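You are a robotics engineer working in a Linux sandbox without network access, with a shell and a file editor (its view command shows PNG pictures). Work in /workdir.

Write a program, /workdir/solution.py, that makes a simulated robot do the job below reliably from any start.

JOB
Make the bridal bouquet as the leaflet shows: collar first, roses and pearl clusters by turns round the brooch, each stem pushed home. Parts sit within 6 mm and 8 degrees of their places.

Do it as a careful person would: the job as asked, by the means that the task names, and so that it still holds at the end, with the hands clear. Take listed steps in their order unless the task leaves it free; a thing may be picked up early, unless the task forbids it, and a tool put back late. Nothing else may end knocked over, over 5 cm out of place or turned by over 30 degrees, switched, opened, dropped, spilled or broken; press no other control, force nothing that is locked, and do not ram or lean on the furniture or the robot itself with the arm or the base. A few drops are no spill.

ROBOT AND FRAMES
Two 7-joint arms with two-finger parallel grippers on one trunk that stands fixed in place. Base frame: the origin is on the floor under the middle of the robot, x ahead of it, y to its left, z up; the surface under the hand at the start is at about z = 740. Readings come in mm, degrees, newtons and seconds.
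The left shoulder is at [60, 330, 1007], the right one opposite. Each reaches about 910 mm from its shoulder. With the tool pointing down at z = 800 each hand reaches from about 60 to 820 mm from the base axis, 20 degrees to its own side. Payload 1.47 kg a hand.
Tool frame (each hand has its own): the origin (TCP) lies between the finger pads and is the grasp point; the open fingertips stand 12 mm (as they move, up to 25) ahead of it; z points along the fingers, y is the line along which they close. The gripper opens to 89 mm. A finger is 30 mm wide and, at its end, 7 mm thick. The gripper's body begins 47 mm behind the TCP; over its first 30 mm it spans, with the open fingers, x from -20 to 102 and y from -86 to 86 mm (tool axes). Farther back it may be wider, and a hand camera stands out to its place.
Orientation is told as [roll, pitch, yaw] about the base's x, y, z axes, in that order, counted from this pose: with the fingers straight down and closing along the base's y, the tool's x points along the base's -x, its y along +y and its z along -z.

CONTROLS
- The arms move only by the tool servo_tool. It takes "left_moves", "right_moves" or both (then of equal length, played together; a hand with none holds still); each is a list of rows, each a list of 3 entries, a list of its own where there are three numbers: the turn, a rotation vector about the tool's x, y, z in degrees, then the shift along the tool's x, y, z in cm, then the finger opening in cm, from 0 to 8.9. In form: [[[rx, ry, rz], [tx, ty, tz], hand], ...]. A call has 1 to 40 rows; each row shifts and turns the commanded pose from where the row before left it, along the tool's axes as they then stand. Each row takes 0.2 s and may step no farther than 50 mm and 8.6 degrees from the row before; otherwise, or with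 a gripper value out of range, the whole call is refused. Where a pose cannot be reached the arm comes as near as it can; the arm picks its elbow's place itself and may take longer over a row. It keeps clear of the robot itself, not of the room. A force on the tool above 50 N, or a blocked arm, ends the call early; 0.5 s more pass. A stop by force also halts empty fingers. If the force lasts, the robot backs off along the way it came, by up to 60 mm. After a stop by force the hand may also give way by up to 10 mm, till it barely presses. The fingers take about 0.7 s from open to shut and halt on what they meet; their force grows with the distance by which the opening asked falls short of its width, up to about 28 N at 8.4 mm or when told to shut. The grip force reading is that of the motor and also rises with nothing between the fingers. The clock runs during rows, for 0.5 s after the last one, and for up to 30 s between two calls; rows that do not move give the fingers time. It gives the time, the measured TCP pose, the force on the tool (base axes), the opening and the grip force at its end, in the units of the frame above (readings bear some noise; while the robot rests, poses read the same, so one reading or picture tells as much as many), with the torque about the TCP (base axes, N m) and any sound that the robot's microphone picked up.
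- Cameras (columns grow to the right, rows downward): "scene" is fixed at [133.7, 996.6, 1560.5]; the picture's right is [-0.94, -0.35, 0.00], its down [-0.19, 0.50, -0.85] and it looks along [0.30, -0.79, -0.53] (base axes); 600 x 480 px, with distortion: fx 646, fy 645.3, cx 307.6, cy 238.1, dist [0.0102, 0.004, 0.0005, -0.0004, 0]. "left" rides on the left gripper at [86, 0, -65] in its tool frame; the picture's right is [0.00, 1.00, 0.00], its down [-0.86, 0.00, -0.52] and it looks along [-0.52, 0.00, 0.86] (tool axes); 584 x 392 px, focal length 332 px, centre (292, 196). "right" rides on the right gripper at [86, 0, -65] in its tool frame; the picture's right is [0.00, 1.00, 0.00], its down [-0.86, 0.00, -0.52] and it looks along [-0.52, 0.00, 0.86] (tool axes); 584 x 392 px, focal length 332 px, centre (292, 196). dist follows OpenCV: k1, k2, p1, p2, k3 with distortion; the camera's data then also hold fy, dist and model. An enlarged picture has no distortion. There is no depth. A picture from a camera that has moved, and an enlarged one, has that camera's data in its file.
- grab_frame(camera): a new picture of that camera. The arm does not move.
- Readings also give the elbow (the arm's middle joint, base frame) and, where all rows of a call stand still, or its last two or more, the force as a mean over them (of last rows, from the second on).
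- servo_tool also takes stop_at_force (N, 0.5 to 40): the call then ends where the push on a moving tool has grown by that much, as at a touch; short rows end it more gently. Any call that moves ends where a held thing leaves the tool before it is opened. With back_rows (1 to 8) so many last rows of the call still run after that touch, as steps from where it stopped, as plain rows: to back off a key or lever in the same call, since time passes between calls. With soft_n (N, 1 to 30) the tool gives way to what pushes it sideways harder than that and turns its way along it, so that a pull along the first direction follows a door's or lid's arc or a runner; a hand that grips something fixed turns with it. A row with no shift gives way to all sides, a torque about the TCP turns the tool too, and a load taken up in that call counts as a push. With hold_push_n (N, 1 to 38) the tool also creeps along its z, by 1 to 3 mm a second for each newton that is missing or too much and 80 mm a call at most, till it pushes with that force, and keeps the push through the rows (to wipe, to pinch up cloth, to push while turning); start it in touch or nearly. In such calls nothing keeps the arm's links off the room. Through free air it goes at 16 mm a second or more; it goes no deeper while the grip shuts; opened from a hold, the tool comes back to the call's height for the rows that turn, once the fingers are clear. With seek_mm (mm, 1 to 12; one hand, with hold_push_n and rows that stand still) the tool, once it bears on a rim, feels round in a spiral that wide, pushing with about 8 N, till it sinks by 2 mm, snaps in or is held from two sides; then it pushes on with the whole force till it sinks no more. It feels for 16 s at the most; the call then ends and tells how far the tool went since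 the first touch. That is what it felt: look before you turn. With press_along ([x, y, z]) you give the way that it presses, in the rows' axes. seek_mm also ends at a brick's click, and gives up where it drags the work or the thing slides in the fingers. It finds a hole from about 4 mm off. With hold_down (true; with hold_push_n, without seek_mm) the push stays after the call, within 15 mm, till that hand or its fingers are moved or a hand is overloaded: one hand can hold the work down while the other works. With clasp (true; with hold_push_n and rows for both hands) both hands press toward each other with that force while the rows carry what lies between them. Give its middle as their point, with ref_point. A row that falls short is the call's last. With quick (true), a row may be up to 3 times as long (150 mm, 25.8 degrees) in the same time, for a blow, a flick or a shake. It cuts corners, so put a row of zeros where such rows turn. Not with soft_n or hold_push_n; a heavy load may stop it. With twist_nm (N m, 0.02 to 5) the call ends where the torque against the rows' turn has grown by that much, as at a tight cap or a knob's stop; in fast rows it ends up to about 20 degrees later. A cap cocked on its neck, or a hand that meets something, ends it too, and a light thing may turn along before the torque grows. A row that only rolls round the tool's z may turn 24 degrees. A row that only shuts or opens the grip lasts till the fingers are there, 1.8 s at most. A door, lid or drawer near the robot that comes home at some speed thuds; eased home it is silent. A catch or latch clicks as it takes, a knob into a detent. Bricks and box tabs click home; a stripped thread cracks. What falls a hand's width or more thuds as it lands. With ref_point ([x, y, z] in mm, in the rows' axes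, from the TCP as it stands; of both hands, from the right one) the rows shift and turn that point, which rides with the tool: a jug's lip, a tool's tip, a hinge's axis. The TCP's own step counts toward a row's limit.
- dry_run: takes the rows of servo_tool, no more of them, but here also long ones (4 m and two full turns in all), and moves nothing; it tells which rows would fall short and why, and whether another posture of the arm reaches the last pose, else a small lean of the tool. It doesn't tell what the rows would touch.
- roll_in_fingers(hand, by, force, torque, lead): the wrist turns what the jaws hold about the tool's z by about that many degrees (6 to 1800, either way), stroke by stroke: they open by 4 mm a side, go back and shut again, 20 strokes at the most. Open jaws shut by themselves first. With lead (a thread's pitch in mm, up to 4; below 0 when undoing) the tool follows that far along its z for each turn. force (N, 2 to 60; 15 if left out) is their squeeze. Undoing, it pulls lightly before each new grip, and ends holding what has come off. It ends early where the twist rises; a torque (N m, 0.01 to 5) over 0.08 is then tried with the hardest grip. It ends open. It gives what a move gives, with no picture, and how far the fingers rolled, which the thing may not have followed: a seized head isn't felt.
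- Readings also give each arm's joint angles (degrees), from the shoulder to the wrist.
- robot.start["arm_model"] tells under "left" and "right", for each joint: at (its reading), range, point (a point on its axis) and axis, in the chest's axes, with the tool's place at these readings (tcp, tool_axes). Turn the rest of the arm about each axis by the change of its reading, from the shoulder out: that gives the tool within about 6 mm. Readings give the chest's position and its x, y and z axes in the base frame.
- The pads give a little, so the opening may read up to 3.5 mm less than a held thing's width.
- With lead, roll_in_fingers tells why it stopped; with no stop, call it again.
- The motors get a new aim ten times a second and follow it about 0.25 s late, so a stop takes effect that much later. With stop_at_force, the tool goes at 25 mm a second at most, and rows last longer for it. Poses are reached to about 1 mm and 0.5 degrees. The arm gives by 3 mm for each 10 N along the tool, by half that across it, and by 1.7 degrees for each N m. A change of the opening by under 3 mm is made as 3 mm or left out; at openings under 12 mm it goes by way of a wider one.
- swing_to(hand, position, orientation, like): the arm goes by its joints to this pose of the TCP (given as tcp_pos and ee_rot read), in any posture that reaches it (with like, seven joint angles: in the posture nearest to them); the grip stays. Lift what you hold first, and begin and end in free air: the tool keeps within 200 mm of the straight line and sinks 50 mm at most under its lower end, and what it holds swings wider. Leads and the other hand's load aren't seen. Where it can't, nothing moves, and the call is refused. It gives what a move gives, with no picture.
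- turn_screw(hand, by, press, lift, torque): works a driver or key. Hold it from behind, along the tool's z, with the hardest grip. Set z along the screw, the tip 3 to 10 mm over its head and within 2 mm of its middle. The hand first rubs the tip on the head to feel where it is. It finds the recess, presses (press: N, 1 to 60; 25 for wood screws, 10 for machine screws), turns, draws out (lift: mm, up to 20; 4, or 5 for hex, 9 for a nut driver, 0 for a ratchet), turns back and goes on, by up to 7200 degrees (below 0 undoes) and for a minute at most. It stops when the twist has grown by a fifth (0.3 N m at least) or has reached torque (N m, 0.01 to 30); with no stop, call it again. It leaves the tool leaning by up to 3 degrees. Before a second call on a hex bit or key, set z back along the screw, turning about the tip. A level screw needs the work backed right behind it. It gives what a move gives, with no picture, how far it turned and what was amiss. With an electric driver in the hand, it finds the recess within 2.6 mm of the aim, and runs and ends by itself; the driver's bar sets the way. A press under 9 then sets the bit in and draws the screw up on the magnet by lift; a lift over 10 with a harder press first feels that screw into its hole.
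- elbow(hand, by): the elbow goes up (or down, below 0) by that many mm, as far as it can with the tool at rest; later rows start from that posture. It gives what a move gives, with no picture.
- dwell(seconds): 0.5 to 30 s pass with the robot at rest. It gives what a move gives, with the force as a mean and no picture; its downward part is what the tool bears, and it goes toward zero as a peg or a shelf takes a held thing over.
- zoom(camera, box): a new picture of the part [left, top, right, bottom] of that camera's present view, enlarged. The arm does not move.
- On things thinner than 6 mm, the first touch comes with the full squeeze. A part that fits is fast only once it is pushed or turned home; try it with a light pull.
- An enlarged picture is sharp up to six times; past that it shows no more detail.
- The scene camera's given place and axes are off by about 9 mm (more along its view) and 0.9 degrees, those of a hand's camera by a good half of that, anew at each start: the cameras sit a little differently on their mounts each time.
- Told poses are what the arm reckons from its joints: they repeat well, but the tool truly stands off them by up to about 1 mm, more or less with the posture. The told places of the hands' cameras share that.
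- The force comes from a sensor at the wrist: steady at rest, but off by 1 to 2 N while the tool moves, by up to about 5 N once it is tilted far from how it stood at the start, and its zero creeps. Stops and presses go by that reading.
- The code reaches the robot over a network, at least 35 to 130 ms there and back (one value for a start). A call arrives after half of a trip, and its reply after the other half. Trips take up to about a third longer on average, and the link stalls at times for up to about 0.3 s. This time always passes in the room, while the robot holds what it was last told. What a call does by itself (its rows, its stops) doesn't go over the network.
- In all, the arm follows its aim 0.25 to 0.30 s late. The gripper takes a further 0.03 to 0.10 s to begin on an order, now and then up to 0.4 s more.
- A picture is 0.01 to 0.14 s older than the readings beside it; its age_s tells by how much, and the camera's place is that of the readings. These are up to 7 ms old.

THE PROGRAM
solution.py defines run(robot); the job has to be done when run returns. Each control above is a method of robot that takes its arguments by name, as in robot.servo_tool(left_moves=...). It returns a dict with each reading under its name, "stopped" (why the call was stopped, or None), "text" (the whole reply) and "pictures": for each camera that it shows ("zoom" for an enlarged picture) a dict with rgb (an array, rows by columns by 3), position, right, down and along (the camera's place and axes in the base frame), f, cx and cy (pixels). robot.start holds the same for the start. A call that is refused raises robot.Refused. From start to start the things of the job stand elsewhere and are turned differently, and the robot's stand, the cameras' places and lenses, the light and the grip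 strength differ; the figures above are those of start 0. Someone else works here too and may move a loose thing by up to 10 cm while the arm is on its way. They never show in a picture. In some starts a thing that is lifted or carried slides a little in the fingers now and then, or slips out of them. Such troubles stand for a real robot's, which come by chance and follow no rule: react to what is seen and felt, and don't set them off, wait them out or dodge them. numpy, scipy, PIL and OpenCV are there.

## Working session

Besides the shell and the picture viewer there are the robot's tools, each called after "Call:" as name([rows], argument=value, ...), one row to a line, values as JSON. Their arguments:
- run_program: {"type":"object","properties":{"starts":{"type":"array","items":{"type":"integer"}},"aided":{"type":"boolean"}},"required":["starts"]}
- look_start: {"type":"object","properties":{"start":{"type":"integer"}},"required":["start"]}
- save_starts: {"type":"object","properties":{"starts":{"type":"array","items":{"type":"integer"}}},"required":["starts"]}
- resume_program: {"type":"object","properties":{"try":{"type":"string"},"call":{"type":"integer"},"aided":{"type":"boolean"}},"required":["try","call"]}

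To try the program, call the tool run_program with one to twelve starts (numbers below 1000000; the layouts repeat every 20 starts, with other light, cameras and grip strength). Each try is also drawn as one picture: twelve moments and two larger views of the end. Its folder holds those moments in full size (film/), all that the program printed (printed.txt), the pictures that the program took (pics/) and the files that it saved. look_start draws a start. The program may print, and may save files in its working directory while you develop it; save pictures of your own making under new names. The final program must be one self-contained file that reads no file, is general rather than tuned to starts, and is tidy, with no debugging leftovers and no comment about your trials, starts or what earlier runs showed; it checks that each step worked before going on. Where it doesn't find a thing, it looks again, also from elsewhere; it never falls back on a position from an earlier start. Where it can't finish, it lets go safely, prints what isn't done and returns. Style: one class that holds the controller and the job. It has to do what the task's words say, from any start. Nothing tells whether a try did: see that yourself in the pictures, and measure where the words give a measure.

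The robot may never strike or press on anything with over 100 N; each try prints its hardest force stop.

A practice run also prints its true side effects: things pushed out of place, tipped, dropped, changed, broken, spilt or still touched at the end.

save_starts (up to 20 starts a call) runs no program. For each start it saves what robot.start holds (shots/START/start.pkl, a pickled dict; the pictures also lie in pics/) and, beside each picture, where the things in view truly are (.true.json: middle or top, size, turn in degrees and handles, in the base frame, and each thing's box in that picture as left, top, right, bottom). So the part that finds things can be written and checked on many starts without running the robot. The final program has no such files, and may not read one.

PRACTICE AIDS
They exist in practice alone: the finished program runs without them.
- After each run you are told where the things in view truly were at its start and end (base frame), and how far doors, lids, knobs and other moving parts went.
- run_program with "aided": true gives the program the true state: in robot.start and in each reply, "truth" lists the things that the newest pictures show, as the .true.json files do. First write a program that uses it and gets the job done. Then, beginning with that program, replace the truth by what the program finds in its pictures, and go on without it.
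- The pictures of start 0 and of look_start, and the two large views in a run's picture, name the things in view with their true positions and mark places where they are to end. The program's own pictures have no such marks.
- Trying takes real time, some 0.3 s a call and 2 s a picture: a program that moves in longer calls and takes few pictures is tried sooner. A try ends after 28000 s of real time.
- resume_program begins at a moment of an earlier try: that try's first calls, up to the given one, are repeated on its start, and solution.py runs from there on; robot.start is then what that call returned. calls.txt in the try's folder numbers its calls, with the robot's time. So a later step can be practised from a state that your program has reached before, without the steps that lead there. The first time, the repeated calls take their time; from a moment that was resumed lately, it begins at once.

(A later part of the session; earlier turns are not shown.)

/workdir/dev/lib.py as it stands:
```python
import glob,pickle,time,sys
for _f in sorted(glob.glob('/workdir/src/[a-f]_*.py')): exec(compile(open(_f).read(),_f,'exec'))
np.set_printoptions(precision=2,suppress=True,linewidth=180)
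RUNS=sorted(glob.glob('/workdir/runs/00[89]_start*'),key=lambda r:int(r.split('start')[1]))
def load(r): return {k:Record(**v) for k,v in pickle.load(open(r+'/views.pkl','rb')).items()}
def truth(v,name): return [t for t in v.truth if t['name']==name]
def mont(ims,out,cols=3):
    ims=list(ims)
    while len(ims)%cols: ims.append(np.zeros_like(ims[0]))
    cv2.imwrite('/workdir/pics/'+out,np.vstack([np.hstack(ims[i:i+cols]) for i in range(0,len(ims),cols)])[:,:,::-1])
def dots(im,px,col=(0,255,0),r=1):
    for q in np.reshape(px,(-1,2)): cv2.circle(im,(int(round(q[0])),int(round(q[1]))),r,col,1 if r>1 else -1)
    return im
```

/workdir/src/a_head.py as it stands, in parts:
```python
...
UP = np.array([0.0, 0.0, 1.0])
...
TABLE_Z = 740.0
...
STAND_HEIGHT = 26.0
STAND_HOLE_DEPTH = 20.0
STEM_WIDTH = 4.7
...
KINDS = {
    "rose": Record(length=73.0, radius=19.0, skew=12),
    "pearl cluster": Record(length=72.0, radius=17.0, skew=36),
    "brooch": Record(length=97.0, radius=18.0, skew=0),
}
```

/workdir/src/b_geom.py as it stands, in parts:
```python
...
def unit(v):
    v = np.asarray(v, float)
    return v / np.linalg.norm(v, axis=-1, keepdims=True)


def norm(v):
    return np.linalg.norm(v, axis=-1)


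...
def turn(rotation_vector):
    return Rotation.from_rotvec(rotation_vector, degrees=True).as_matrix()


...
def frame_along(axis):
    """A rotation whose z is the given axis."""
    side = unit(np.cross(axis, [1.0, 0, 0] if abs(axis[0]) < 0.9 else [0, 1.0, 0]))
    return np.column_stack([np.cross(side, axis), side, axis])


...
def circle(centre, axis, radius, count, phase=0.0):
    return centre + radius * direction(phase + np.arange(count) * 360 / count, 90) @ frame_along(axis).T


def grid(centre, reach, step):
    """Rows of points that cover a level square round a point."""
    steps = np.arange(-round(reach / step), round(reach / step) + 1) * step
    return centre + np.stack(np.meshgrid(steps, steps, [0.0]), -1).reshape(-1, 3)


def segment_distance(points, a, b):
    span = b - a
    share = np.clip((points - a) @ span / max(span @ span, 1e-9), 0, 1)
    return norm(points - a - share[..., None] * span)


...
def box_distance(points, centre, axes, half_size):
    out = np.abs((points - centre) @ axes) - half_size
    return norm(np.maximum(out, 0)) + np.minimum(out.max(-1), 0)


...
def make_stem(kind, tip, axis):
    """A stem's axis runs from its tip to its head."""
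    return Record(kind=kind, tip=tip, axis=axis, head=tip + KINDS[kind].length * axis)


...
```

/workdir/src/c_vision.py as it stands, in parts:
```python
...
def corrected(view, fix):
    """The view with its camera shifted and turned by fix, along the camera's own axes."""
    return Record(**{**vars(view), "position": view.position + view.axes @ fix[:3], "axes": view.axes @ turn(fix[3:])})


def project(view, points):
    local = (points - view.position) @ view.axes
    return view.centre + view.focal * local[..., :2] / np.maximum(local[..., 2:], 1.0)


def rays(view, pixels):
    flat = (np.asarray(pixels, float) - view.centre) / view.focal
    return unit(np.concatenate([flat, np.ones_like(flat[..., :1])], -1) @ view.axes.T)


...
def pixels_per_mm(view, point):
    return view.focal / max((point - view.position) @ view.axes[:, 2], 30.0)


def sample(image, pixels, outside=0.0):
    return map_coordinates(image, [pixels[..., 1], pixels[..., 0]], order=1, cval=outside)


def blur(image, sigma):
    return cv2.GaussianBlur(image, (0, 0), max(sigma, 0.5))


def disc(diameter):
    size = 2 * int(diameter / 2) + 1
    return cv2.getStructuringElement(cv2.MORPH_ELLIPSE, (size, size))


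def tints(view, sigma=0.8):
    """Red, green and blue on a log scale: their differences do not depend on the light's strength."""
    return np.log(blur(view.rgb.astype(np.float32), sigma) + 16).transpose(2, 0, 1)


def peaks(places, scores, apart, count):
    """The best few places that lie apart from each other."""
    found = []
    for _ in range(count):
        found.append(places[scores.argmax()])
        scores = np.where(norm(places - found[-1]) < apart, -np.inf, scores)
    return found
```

View /workdir/pics/a.png

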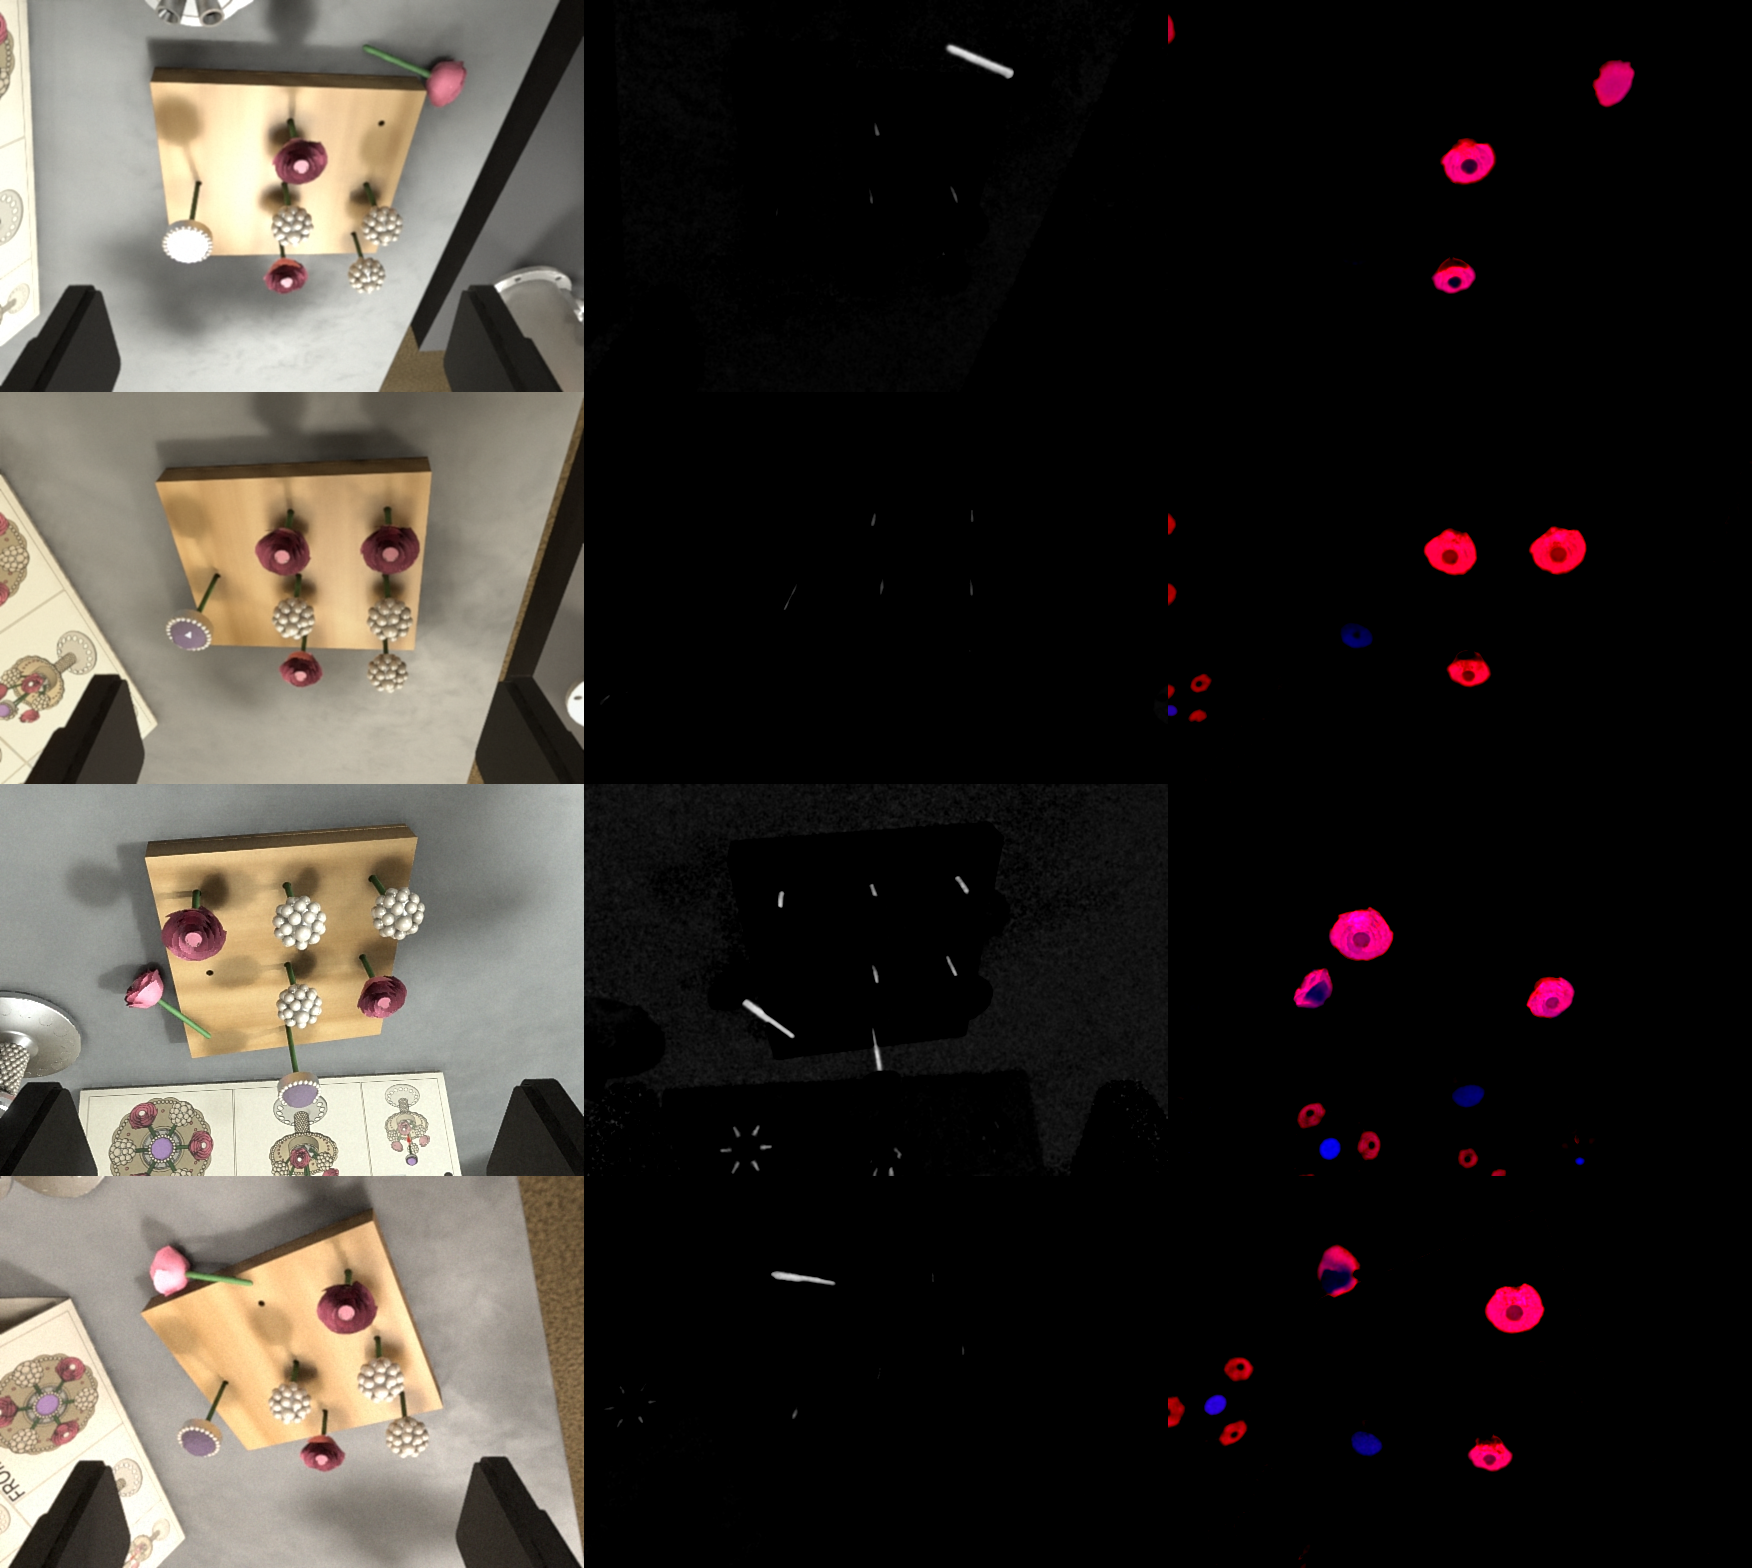

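```bash
cd /workdir; cat > src/f_stems.py <<'E'


# ---------------------------------------------------------------- the stems and their stand

def ramp(values, low, high):
    return np.clip((values - low) / (high - low), 0, 1)


def find_stand(views, near, reach):
    """The wooden stand as a box, or None."""
    places = grid(near, reach, 2.0)
    votes = 0
    for view in views:
        red, green, blue = tints(view, 1.5)
        warmth = red - blue
        wood = (warmth > np.percentile(warmth, 25) + 0.25) & (green - blue > 0.6 * (red - green)) & (red > np.median(red) - 0.1)
        votes = votes + sample(wood.astype(np.float32), project(view, places))
    side = int(np.sqrt(len(places)))
    mask = cv2.morphologyEx((votes > len(views) / 2).astype(np.uint8).reshape(side, side), cv2.MORPH_OPEN, disc(3))
    count, labels, stats, _ = cv2.connectedComponentsWithStats(mask)
    if count < 2 or stats[1:, 4].max() * 2.0 ** 2 < 120 ** 2:
        return None
    middle, size, angle = cv2.minAreaRect(places[labels.ravel() == 1 + stats[1:, 4].argmax(), :2].astype(np.float32))
    return Record(centre=np.array([*middle, TABLE_Z + STAND_HEIGHT / 2]), axes=turn(angle * UP),
                  half_size=np.array([size[0] + 2, size[1] + 2, STAND_HEIGHT]) / 2)


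def stem_signs(view, near):
    """The view with maps, from 0 to 1, of where it shows a shaft and where each kind of head."""
    scale = pixels_per_mm(view, near)
    red, green, blue = tints(view, 0.6 * scale)
    greener = cv2.morphologyEx(green - red, cv2.MORPH_TOPHAT, disc(2.5 * STEM_WIDTH * scale))
    darker = cv2.morphologyEx(red, cv2.MORPH_BLACKHAT, disc(2.5 * STEM_WIDTH * scale))
    shaft = ramp(greener, 0.03, 0.25) * ramp(darker + greener, 0.15, 0.5) * ramp(green - blue, -0.02, 0.1)
    rosy = ramp(red - green - np.maximum(green - blue, 0), 0.1, 0.25)
    relief = np.abs(blur(green, 0.6 * scale) - blur(green, 2 * scale))
    pale = ramp(blue - cv2.blur(red, (5, 5)), -0.6, -0.35) * (1 - rosy) * (1 - blur(shaft, 1.5 * scale)) ** 2
    patch = disc(30 * scale).astype(np.float32)
    heads = {"rose": rosy, "pearl cluster": ramp(relief, 0.015, 0.06) * pale, "brooch": ramp(relief, 0.005, 0.03) * (1 - rosy)}
    return Record(**vars(view), shaft=blur(shaft, 0.7 * scale), green=np.minimum(green - red, green - blue), scale=scale,
                  heads={kind: cv2.filter2D(sign, -1, patch / patch.sum()) for kind, sign in heads.items()})


def stem_score(signs, kind, tips, axes, hidden=0.0):
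    """How well rows of stems fit the pictures, from 0 to 1. They are sunk in a hole by the length hidden."""
    size = KINDS[kind]
    along = np.append(np.arange(hidden + 3, size.length - size.radius, 3.0), [hidden - 4, hidden - 7])
    points, heads = tips[:, None] + along[:, None] * axes[:, None], tips + size.length * axes
    shaft, seen, beyond, head = 0.0, 1e-6, 0.0, []
    for view in signs:
        pixels, middle = project(view, points), project(view, heads)
        visible = ramp(norm(pixels[:, :-2] - middle[:, None]) / view.scale - size.radius, 0, 5)
        values = sample(view.shaft, pixels)
        shaft, seen = shaft + (values[:, :-2] * visible).sum(1), seen + visible.sum(1)
        beyond = beyond + values[:, -2:].mean(1) / len(signs)
        head.append(sample(view.heads[kind], middle))
    head = np.mean(head, 0)
    return head * (0.15 + 0.85 * shaft / (seen + 1)) * (1 - 0.5 * beyond)


def standing_stems(signs, stand):
    """Guesses at stems that stand in the stand's holes, as (score, stem)."""
    tips = grid(stand.centre + (STAND_HEIGHT / 2 - STAND_HOLE_DEPTH) * UP, norm(stand.half_size), 1.5)
    tips = tips[box_distance(tips, stand.centre, stand.axes, stand.half_size - [8, 8, 0]) < 0]
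    guesses = []
    for kind in KINDS:
        scores = stem_score(signs, kind, tips, UP[None], STAND_HOLE_DEPTH)
        guesses += [make_stem(kind, tip, UP) for tip in peaks(tips, scores, 25, 5)]
    return [(stem_score(signs, stem.kind, stem.tip[None], UP[None], STAND_HOLE_DEPTH)[0], stem) for stem in guesses]


def green_lines(view):
    """The two end pixels of each long, plainly green patch."""
    count, labels, stats, _ = cv2.connectedComponentsWithStats((view.green > np.median(view.green) + 0.15).astype(np.uint8))
    for label in np.nonzero(stats[:, 4] > 40 * view.scale ** 2)[0][1:]:
        pixels = np.argwhere(labels == label)[:, ::-1]
        middle = pixels.mean(0)
        way = np.linalg.svd(pixels - middle, full_matrices=False)[2][0]
        along = (pixels - middle) @ way
        if 25 * view.scale < np.ptp(along) < 130 * view.scale:
            yield middle + np.outer([along.min(), along.max()], way)


def lying_stems(signs):
    """Guesses at stems that lie on the table or on something, as (score, stem)."""
    heights, rises = (values.ravel() for values in np.meshgrid(np.arange(1.0, 125, 3), np.arange(-40.0, 40, 3)))
    guesses = []
    for view in signs:
        for ends in green_lines(view):
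            for first, second in (rays(view, ends), rays(view, ends[::-1])):
                tips = view.position + np.outer((TABLE_Z + heights - view.position[2]) / first[2], first)
                others = view.position + np.outer((TABLE_Z + heights + rises - view.position[2]) / second[2], second)
                axes = unit(others - tips)
                for kind, size in KINDS.items():
                    scores = stem_score(signs, kind, tips, axes)
                    best = np.argmax(scores * (tips[:, 2] + size.length * axes[:, 2] > TABLE_Z + size.radius - 7))
                    guesses.append((scores[best], make_stem(kind, tips[best], axes[best])))
    return guesses


def refined(signs, stem):
    """The lying stem, moved a little so that it fits the pictures best."""
    side = frame_along(stem.axis)[:, :2]

    def moved(change):
        return stem.tip + change[:3], unit(stem.axis + side @ change[3:] / 50)

    fit = minimize(lambda change: -stem_score(signs, stem.kind, *(part[None] for part in moved(change)))[0], np.zeros(5),
                   method="Nelder-Mead", options={"initial_simplex": 1.5 * np.eye(6, 5, -1), "xatol": 0.2})
    return make_stem(stem.kind, *moved(fit.x))
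E
cat > dev/t5.py <<'E'
exec(open('/workdir/dev/lib.py').read())
fixes=pickle.load(open('/workdir/dev/fixes.pkl','rb'))
ims=[]
for r in RUNS:
    V={k:corrected(v,fixes[r]) for k,v in load(r).items()}; t=time.time()
    S=truth(V['st0'],'stem stand')[0]
    a=find_stand([V['ovs']],np.array([480,80,766.]),280)
    vs=[V[f'st{k}'] for k in range(3)]
    st=find_stand(vs,a.centre+13*UP,180)
    print(r[-7:],a.centre-S['centre'],a.half_size[:2]*2,st.centre-S['centre'],st.half_size[:2]*2,round((np.degrees(np.arctan2(st.axes[1,0],st.axes[0,0]))-S['yaw']+45)%90-45,1),end=' ')
    sg=[stem_signs(v,st.centre+30*UP) for v in vs]
    G=standing_stems(sg,st)+lying_stems(sg)
    G.sort(key=lambda g:-g[0]); out=[]
    T={ (t['name'],tuple(t['centre'])):t for v in vs for t in v.truth if t['name'] in ('satin rose','pearl cluster','diamond brooch')}.values()
    txt=[]
    for sc,s in G:
        if any(norm(s.head-o.head)<28 or segment_distance(s.tip+35*s.axis,o.tip,o.head)<8 for o in out): 
            continue
        out.append(s)
        off={'rose':41.5,'pearl cluster':44.5,'brooch':51.5}[s.kind]
        if s.axis[2]<0.9 and sc>0.2: s=refined(sg,s)
        c=s.tip+off*s.axis; tt=min(T,key=lambda t:norm(c-t['centre']))
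        txt.append(f"{s.kind[0]}{'L' if s.axis[2]<0.9 else ''}{sc:.2f}/{norm(c-tt['centre']):.0f}{'' if s.kind in tt['name'] else '!'}"+(f"[{np.degrees(np.arccos(s.axis[2])):.0f},{tt['tilt']}]" if s.axis[2]<0.9 and sc>.2 else ''))
    print(round(time.time()-t,1)); print('    ',' '.join(txt[:10]))
    if r[-2:] in('12','11','t0','14'):
        v=sg[1]; ims+=[v.rgb,np.dstack([v.shaft*255]*3).astype(np.uint8),(np.dstack(list(v.heads.values()))*255).astype(np.uint8)]
mont(ims,'a.png',3)
E
python3 dev/t5.py
```

```text
_start0 [ 1. -1.  0.] [194. 218.] [ 0. -1.  0.] [190. 212.] 0.0 0.6
     r0.79/1 rL0.73/3[107,104] p0.65/1 r0.64/1 p0.60/1 p0.58/1 b0.38/1 b0.19/29! pL0.15/90! pL0.11/105!
_start1 [ 0. -2.  0.] [192. 212.] [ 1. -2.  0.] [190. 212.] 0.0 0.4
     r0.84/2 r0.76/1 p0.60/2 p0.54/2 r0.31/2 p0.26/3 b0.24/2 b0.17/28! b0.17/30! p0.07/26!Traceback (most recent call last):
  File "/workdir/dev/t5.py", line 10, in <module>
    print(r[-7:],a.centre-S['centre'],a.half_size[:2]*2,st.centre-S['centre'],st.half_size[:2]*2,round((np.degrees(np.arctan2(st.axes[1,0],st.axes[0,0]))-S['yaw']+45)%90-45,1),end=' ')
                                                        ^^^^^^^^^
AttributeError: 'NoneType' object has no attribute 'centre'
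```

```bash
cd /workdir; cat > dev/t6.py <<'E'
exec(open('/workdir/dev/lib.py').read())
fixes=pickle.load(open('/workdir/dev/fixes.pkl','rb'))
ims=[]
for r in RUNS[1:4]:
    V=load(r)
    for k in range(3): ims.append(V[f'st{k}'].rgb)
r=RUNS[1]; V={k:corrected(v,fixes[r]) for k,v in load(r).items()}
ims+=[np.dstack([stem_signs(V[f'st{k}'],np.array([445,65,790.])).shaft*255]*3).astype(np.uint8) for k in range(3)]
mont(ims,'a.png',3)
E
python3 dev/t6.py
```

```text
(no output)
```

View /workdir/pics/a.png

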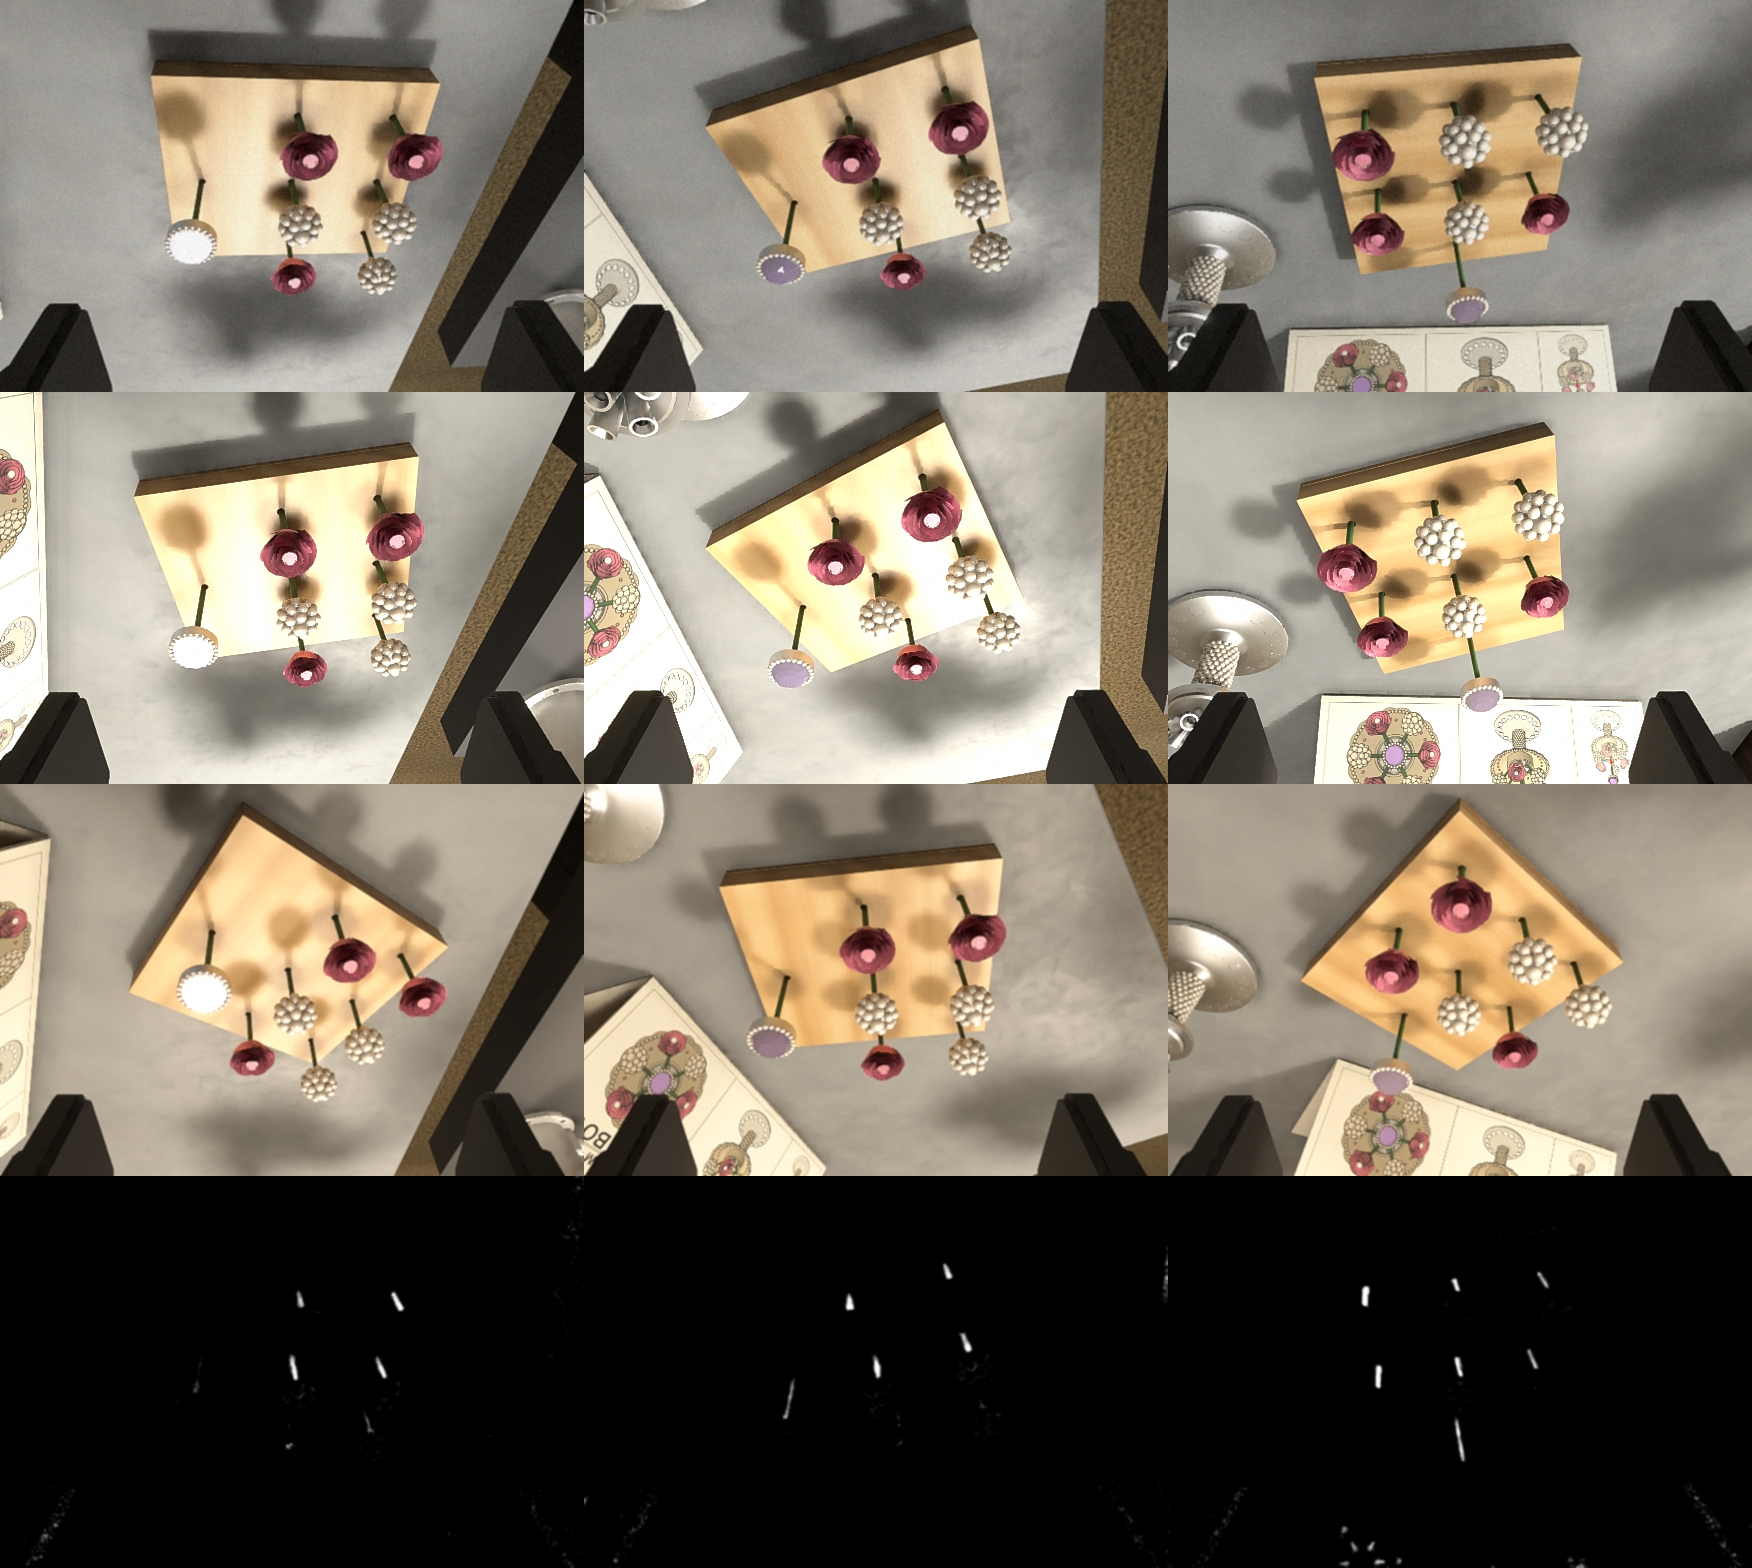

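```bash
cd /workdir; python3 - <<'E'
p='/workdir/src/c_vision.py'; s=open(p).read()
s=s.replace('''def tints(view, sigma=0.8):
    """Red, green and blue on a log scale: their differences do not depend on the light's strength."""
    return np.log(blur(view.rgb.astype(np.float32), sigma) + 16).transpose(2, 0, 1)
''','''def colour_gains(rgb):
    """The gains that take a camera's colour cast away, from a picture that shows much of the grey table."""
    colours = np.log(blur(rgb.astype(np.float32), 3)[::4, ::4].reshape(-1, 3) + 1)
    colours = colours[(colours[:, 1] > np.log(60)) & (colours.max(1) < np.log(240))]
    casts = colours[:, 1:2] - colours
    for spread in (0.3, 0.1, 0.05):
        casts = casts[norm(casts - np.percentile(casts, 40, 0)) < spread]
    return np.exp(np.median(casts, 0))


def tints(view, sigma=0.8):
    """Red, green and blue on a log scale: their differences do not depend on the light's strength."""
    return np.log(blur(view.rgb.astype(np.float32), sigma) * view.gains.astype(np.float32) + 16).transpose(2, 0, 1)
''')
open(p,'w').write(s)
E
cat > dev/t7.py <<'E'
exec(open('/workdir/dev/lib.py').read())
for r in RUNS:
    V=load(r); rd=lambda n: cv2.imread(r+'/pics/000_'+n+'.png')[:,:,::-1]
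    print(r[-7:],colour_gains(rd('right')),colour_gains(V['ovc'].rgb),colour_gains(V['ovh'].rgb),colour_gains(V['st2'].rgb),'left',colour_gains(rd('left')))
mont([cv2.imread(r+'/pics/000_left.png')[::2,::2,::-1] for r in RUNS]+[cv2.imread(r+'/pics/000_right.png')[::2,::2,::-1] for r in RUNS[:10]],'a.png',6)
E
python3 dev/t7.py
```

```text
_start0 [1.02 1.   1.04] [1.02 1.   1.04] [1.02 1.   1.04] [1.02 1.   1.03] left [1.   1.   1.03]
_start1 [0.99 1.   1.05] [0.99 1.   1.04] [0.99 1.   1.04] [0.99 1.   1.04] left [0.95 1.   1.09]
_start2 [0.97 1.   1.08] [0.97 1.   1.07] [0.98 1.   1.07] [0.98 1.   1.07] left [0.95 1.   1.19]
_start3 [0.93 1.   1.14] [0.93 1.   1.13] [0.94 1.   1.13] [0.94 1.   1.12] left [0.97 1.   1.1 ]
_start5 [0.98 1.   1.11] [0.98 1.   1.1 ] [0.98 1.   1.1 ] [0.99 1.   1.1 ] left [0.96 1.   1.11]
_start7 [0.95 1.   1.08] [0.95 1.   1.07] [0.95 1.   1.07] [0.96 1.   1.07] left [0.97 1.   1.06]
_start8 [0.96 1.   1.02] [0.96 1.   1.02] [0.96 1.   1.02] [0.96 1.   1.02] left [0.94 1.   1.01]
start11 [0.96 1.   1.13] [0.95 1.   1.13] [0.96 1.   1.12] [0.96 1.   1.12] left [0.96 1.   1.11]
start12 [1.   1.   1.04] [1.   1.   1.05] [1.   1.   1.04] [1.   1.   1.04] left [1.03 1.   1.  ]
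start13 [1.02 1.   1.05] [1.02 1.   1.05] [1.02 1.   1.05] [1.01 1.   1.05] left [1.   1.   1.06]
start14 [0.95 1.   1.07] [0.95 1.   1.06] [0.95 1.   1.06] [0.96 1.   1.06] left [0.98 1.   1.03]
start15 [1.   1.   1.06] [1.   1.   1.06] [1.   1.   1.06] [1.   1.   1.05] left [1.   1.   1.07]
start16 [0.99 1.   1.02] [0.99 1.   1.02] [0.99 1.   1.02] [0.99 1.   1.01] left [1.05 1.   0.98]
start18 [0.99 1.   1.06] [0.99 1.   1.07] [0.99 1.   1.06] [0.99 1.   1.05] left [1.   1.   1.06]
```

View /workdir/pics/a.png

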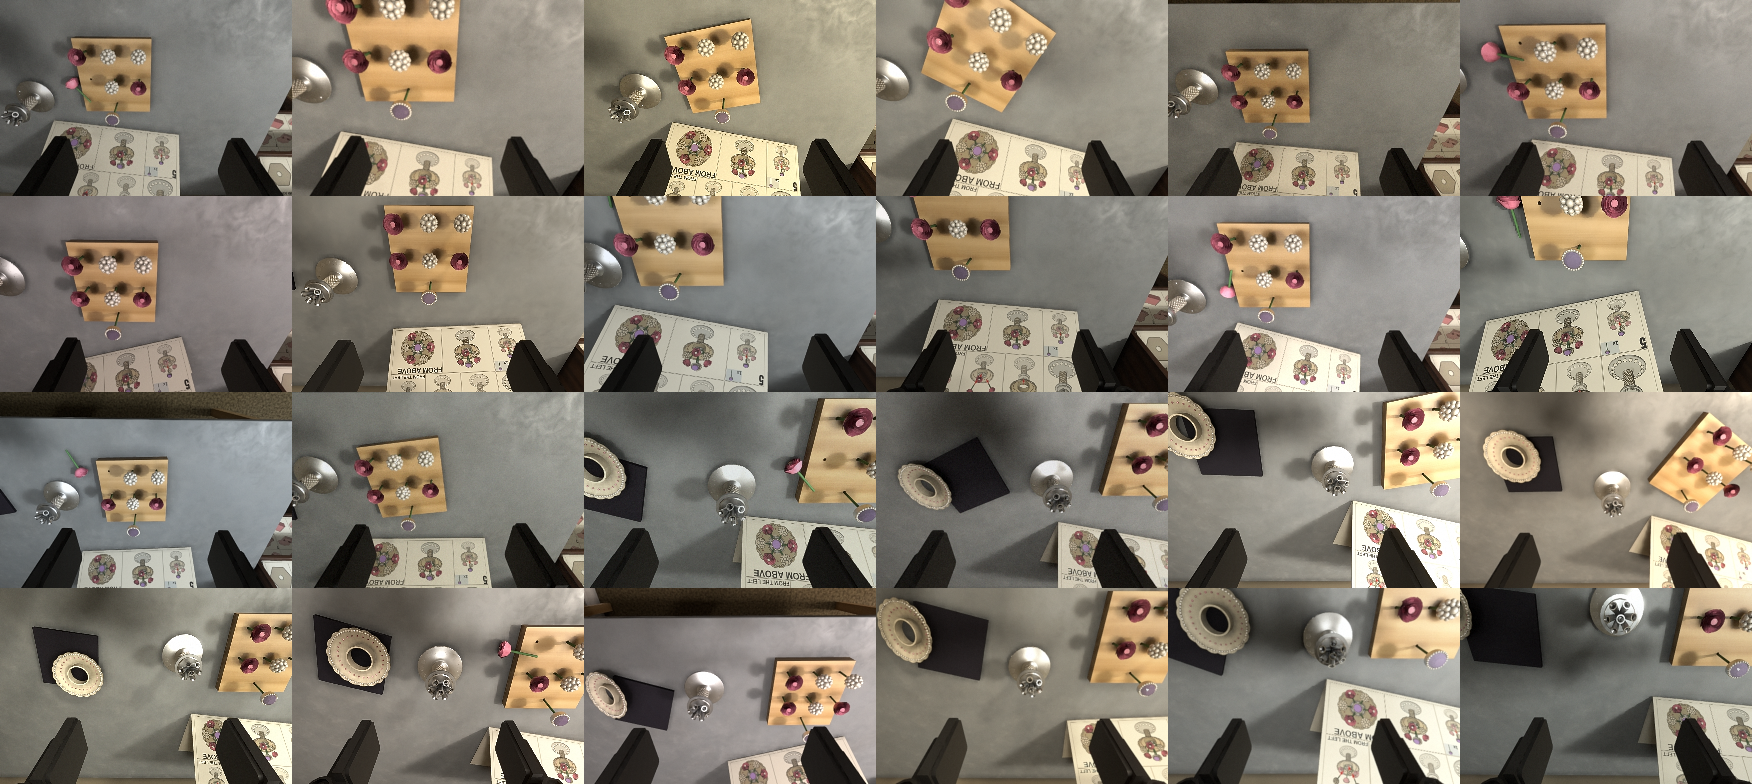

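```bash
cd /workdir; python3 - <<'E'
p='/workdir/src/c_vision.py'; s=open(p).read()
s=s.replace('''    for spread in (0.3, 0.1, 0.05):
        casts = casts[norm(casts - np.percentile(casts, 40, 0)) < spread]
''','''    for _ in range(3):
        casts = casts[np.argsort(norm(casts - np.median(casts, 0)))[:len(casts) * 2 // 3]]
''')
open(p,'w').write(s)
p='/workdir/src/f_stems.py'; s=open(p).read()
a=s.index('    votes = 0\n'); b=s.index('    count, labels, stats')
s=s[:a]+'''    wooden, possible = 0, 0
    for view in views:
        red, green, blue = tints(view, 1.5)
        wood = (red - blue > 0.3) & (green - blue > 0.6 * (red - green)) & (red > np.median(red) - 0.1)
        glare = view.rgb[..., 0] > 235
        wooden = wooden + sample(wood.astype(np.float32), project(view, places))
        possible = possible + sample((wood | glare).astype(np.float32), project(view, places))
    mask = ((wooden > 0.5) & (possible > len(views) / 2)).astype(np.uint8).reshape(int(np.sqrt(len(places))), -1)
    mask = cv2.morphologyEx(mask, cv2.MORPH_OPEN, disc(3))
'''+s[b:]
a=s.index('    greener = cv2'); b=s.index('    rosy =')
s=s[:a]+'''    darker = cv2.morphologyEx(red, cv2.MORPH_BLACKHAT, disc(2.5 * STEM_WIDTH * scale))
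    greener = np.minimum(green - red, green - blue)
    shaft = np.maximum(ramp(darker, 0.3, 0.9) * ramp(greener, -0.15, -0.02), ramp(greener, 0.06, 0.2))
'''+s[b:]
s=s.replace("green=np.minimum(green - red, green - blue)","green=greener").replace("view.green > np.median(view.green) + 0.15","view.green > 0.13")
open(p,'w').write(s)
p='/workdir/dev/lib.py'; s=open(p).read()
s=s.replace("return {k:Record(**v) for","return {k:Record(**v,gains=colour_gains(cv2.imread(r+'/pics/000_right.png')[:,:,::-1])) for")
open(p,'w').write(s)
E
sed -i "s/a=find_stand(\[V\['ovs'\]\]/a=find_stand([V['st2']]/" dev/t5.py; python3 dev/t5.py
```

```text
_start0 [ 0. -1.  0.] [190. 212.] [ 0. -1.  0.] [190. 210.] 0.0 0.7
     rL0.86/2[103,104] r0.49/1 b0.47/1 r0.44/1 p0.42/1 p0.38/1 bL0.33/39[80,3] bL0.21/82[81,3] pL0.14/107! pL0.14/92!
_start1 [ 1. -2.  0.] [192. 214.] [32.21 -2.02  0.  ] [191.85 146.01] -0.8 0.3
     r0.60/2 r0.51/2 b0.38/2 p0.19/2 b0.12/30! p0.09/26!Traceback (most recent call last):
  File "/workdir/dev/t5.py", line 9, in <module>
    st=find_stand(vs,a.centre+13*UP,180)
                     ^^^^^^^^
AttributeError: 'NoneType' object has no attribute 'centre'
```

View /workdir/pics/a.png

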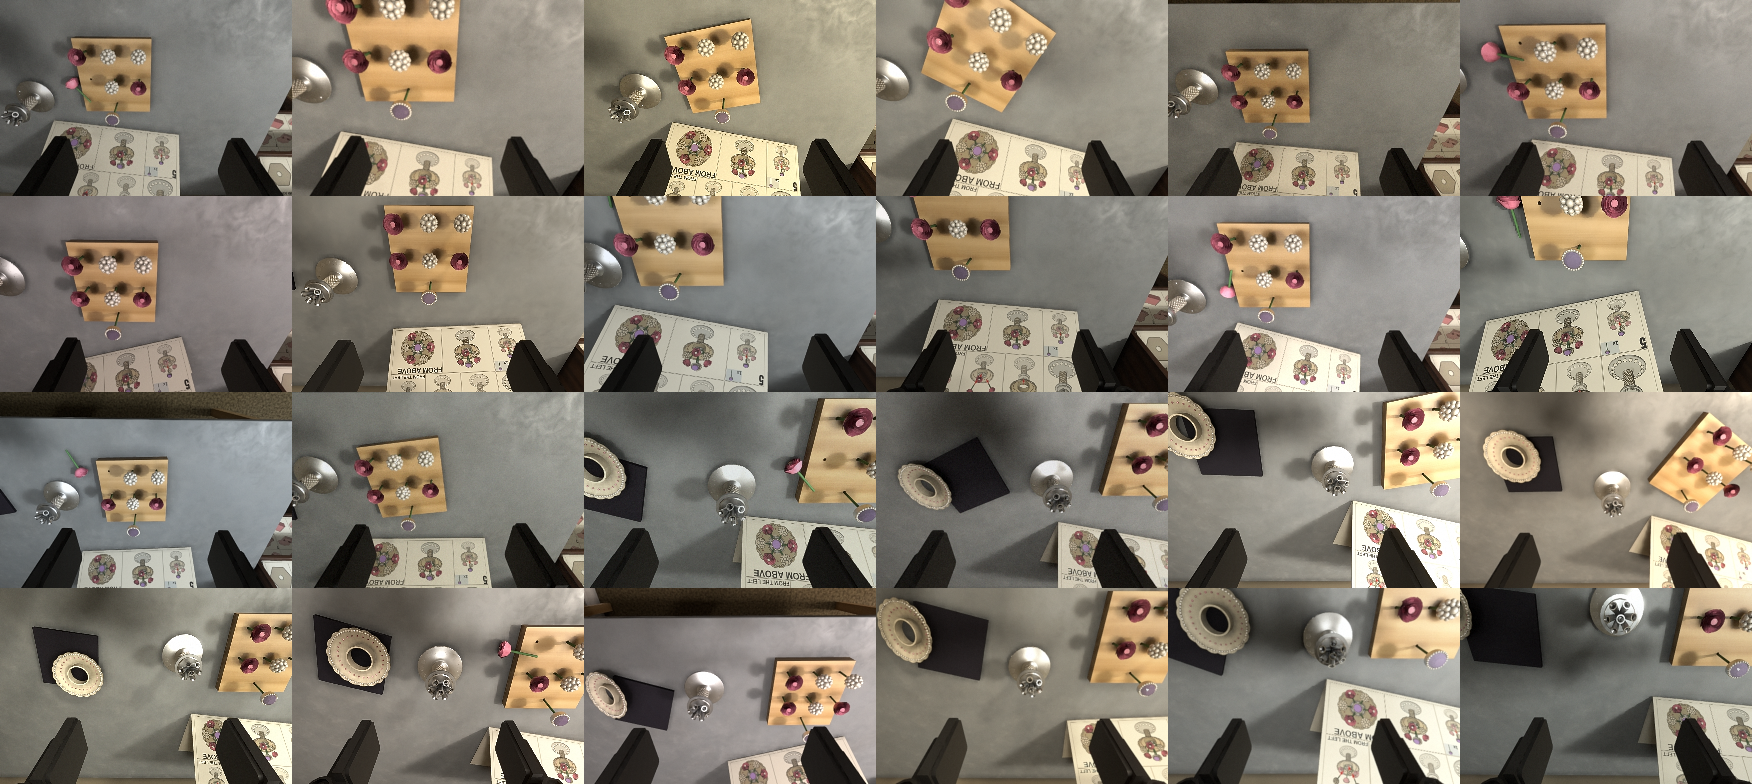

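```bash
cd /workdir; cat > dev/t8.py <<'E'
exec(open('/workdir/dev/lib.py').read())
fixes=pickle.load(open('/workdir/dev/fixes.pkl','rb'))
for r in RUNS:
    V={k:corrected(v,fixes[r]) for k,v in load(r).items()}
    S=truth(V['st0'],'stem stand')[0]; P=grid(np.array(S['centre'])+13*UP,60,3)
    o=''
    for k in ('st1','st2'):
        v=V[k]; R,G,B=tints(v,1.5); px=project(v,P)
        o+=f"{np.percentile(sample(R-B,px),[30,50,80])} {np.percentile(sample(R-G,px),[30,50])} {np.percentile(sample(R,px),[30,50])-np.median(R)} | "
    v=V['cal1']; C=np.array(truth(v,'pearl collar')[0]['centre']); R,G,B=tints(v,1.5); px=project(v,circle(C,UP,42,30))
    print(r[-2:],o,'collar',np.percentile(sample(R-B,px),[10,50,90]),np.median(sample(R-G,px)).round(2))
E
python3 dev/t8.py
```

```text
t0 [0.33 0.37 0.43] [0.13 0.15] [0.16 0.32] | [0.45 0.48 0.52] [0.17 0.18] [0.13 0.22] |  collar [0.16 0.18 0.2 ] 0.07
t1 [0.23 0.29 0.38] [0.09 0.11] [0.22 0.42] | [0.42 0.46 0.52] [0.15 0.18] [0.13 0.34] |  collar [0.17 0.2  0.25] 0.07
t2 [0.02 0.13 0.41] [-0.03 -0.  ] [0.02 0.21] | [0.26 0.33 0.49] [0.04 0.07] [0.14 0.28] |  collar [0.12 0.16 0.18] 0.05
t3 [0.38 0.42 0.47] [0.14 0.16] [0.13 0.22] | [0.41 0.46 0.51] [0.15 0.17] [0.12 0.24] |  collar [0.12 0.15 0.17] 0.05
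t5 [0.39 0.43 0.47] [0.16 0.17] [-0.01  0.22] | [0.46 0.48 0.53] [0.17 0.18] [0.08 0.24] |  collar [0.16 0.17 0.2 ] 0.06
t7 [0.25 0.29 0.39] [0.09 0.12] [0.14 0.38] | [0.43 0.47 0.52] [0.15 0.17] [0.11 0.29] |  collar [0.14 0.16 0.19] 0.05
t8 [0.33 0.4  0.46] [0.1  0.16] [0.01 0.25] | [0.44 0.47 0.53] [0.16 0.18] [0.14 0.32] |  collar [0.18 0.19 0.24] 0.07
11 [0.29 0.35 0.42] [0.13 0.14] [0.13 0.31] | [0.45 0.48 0.53] [0.17 0.18] [0.11 0.27] |  collar [0.16 0.19 0.24] 0.06
12 [0.28 0.32 0.39] [0.1  0.13] [0.19 0.35] | [0.44 0.47 0.52] [0.17 0.18] [0.15 0.3 ] |  collar [0.15 0.16 0.19] 0.06
13 [0.29 0.31 0.39] [0.13 0.14] [0.2  0.41] | [0.46 0.49 0.54] [0.18 0.19] [0.11 0.3 ] |  collar [0.18 0.21 0.28] 0.08
14 [0.34 0.4  0.45] [0.1  0.15] [0.2  0.33] | [0.37 0.44 0.5 ] [0.11 0.15] [0.17 0.29] |  collar [0.12 0.16 0.19] 0.05
15 [0.29 0.35 0.42] [0.13 0.14] [0.22 0.35] | [0.45 0.49 0.53] [0.18 0.19] [0.14 0.29] |  collar [0.16 0.18 0.19] 0.06
16 [0.38 0.41 0.47] [0.15 0.17] [0.05 0.3 ] | [0.45 0.48 0.53] [0.17 0.18] [0.16 0.33] |  collar [0.19 0.21 0.26] 0.07
18 [0.36 0.4  0.5 ] [0.16 0.17] [-0.04  0.08] | [0.46 0.49 0.53] [0.17 0.18] [0.06 0.15] |  collar [0.15 0.18 0.19] 0.06
```

```bash
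cd /workdir; python3 - <<'E'
p='/workdir/src/f_stems.py'; s=open(p).read()
s=s.replace("(red - blue > 0.3)","(red - blue > 0.22)").replace("(red > np.median(red) - 0.1)","(red > np.median(red) - 0.25)")
a=s.index('    count, labels, stats, _ = cv2.connectedComponentsWithStats(mask)'); b=s.index('    return Record(centre=np.array([*middle')
s=s[:a]+'''    labels = (cv2.connectedComponents(cv2.dilate(mask, disc(7)))[1] * mask).ravel()
    areas = np.bincount(labels, mask.ravel()) * 2.0 ** 2
    if areas.max() < 110 ** 2:
        return None
    middle, size, angle = cv2.minAreaRect(places[labels == areas.argmax(), :2].astype(np.float32))
'''+s[b:]
s=s.replace("ramp(blue - cv2.blur(red, (5, 5)), -0.6, -0.35)","ramp(blue - red, -0.42, -0.27)")
open(p,'w').write(s)
E
python3 dev/t5.py
```

```text
_start0 [ 1. -1.  0.] [194. 214.] [-0. -1.  0.] [194. 212.] 0.0 0.7
     rL0.86/2[103,104] r0.49/1 b0.47/1 r0.44/1 p0.42/1 p0.38/1 bL0.33/39[80,3] bL0.21/82[81,3] pL0.13/113! p0.12/28!
_start1 [ 2. -3.  0.] [216. 194.] [ 1. -2.  0.] [192. 212.] 0.0 0.4
     r0.62/2 r0.60/2 r0.50/2 p0.43/3 b0.39/2 p0.27/2 p0.19/3 b0.17/30! p0.10/26!
_start2 [-0.31 -2.36  0.  ] [213.56 193.33] [ 3.77 12.2   0.  ] [225.61 217.74] -0.7 0.4
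     r0.56/3 r0.54/2 r0.54/1 p0.47/1 p0.43/2 b0.39/2 p0.31/2 b0.17/29! p0.09/29!
_start3 [0.29 2.66 0.  ] [197.4  221.77] [-1.74  0.27  0.  ] [193.39 219.8 ] 1.0 0.4
     r0.81/1 r0.74/1 r0.50/1 p0.47/1 p0.41/1 p0.38/2 b0.25/2 p0.09/27!
_start5 [-5. -2.  0.] [222. 192.] [-4.08 -0.69  0.  ] [193.99 219.4 ] -0.7 0.4
     r0.82/1 r0.71/1 r0.61/2 p0.55/2 b0.45/2 p0.34/2 p0.29/2 b0.16/29! p0.11/26!
_start7 [-6.  0.  0.] [192. 224.] [0. 0. 0.] [214. 190.] 0.0 0.5
     rL0.66/1[104,106] r0.59/2 r0.53/1 b0.46/1 p0.43/1 p0.40/2 bL0.34/43[80,3] b0.20/28! bL0.17/39! rL0.15/61
_start8 [ 0.43 -0.6   0.  ] [214.8 193.4] [ 0.16 -0.35  0.  ] [214.16 193.2 ] 0.7 0.3
     r0.58/1 r0.54/1 p0.54/1 r0.50/1 b0.39/1 p0.33/1 p0.21/1 b0.16/28! p0.11/29!
start11 [-5.  1.  0.] [192. 226.] [1. 2. 0.] [196. 214.] 0.0 0.4
     r0.59/2 r0.52/2 r0.47/1 p0.43/2 b0.43/1 bL0.31/42[77,3] p0.22/1 b0.15/30! p0.11/28! rL0.06/32!
start12 [-2.  1.  0.] [194. 212.] [0. 3. 0.] [214. 194.] 0.0 0.5
     rL0.95/3[73,77] r0.49/3 r0.42/1 p0.38/2 b0.37/1 bL0.23/38![34,77] bL0.20/41! p0.20/3 p0.18/1 b0.16/27!
start13 [ 0. -1.  0.] [194. 216.] [-0. -1.  0.] [214. 194.] 0.0 0.4
     r0.75/1 r0.61/1 r0.55/1 p0.46/1 p0.40/1 b0.40/2 p0.21/1 b0.19/30! p0.10/28!
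start14 [ 1. -0.  0.] [218. 192.] [0.4  0.84 0.  ] [217.54 194.32] 0.7 0.5
     r0.63/2 rL0.60/2[103,101] p0.52/1 r0.49/1 b0.35/1 p0.34/2 rL0.24/29[101,101] bL0.22/76![59,2] p0.21/2 bL0.20/39![53,101]
start15 [-1.  0.  0.] [192. 214.] [-0. -1.  0.] [212. 192.] 0.0 0.6
     rL0.95/1[77,77] r0.65/1 p0.48/1 b0.46/1 r0.44/1 bL0.32/42[78,3] p0.29/1 pL0.21/50![37,77] bL0.19/106 b0.19/29!
start16 [-0.7  -1.24  0.  ] [214.23 193.36] [-0.09  0.16  0.  ] [213.6  194.63] -0.5 0.5
     r0.63/2 r0.54/1 p0.48/2 rL0.47/4[78,77] b0.46/2 p0.33/1 p0.25/1 bL0.18/147! b0.16/27! bL0.14/128!
start18 [ 1.33 -0.9   0.  ] [216.25 193.57] [1.63 0.36 0.  ] [214.03 194.37] -0.7 0.4
     r0.65/1 r0.61/1 r0.57/1 p0.46/1 b0.41/2 p0.35/1 p0.33/1 b0.18/24! b0.15/26! p0.11/28!
```

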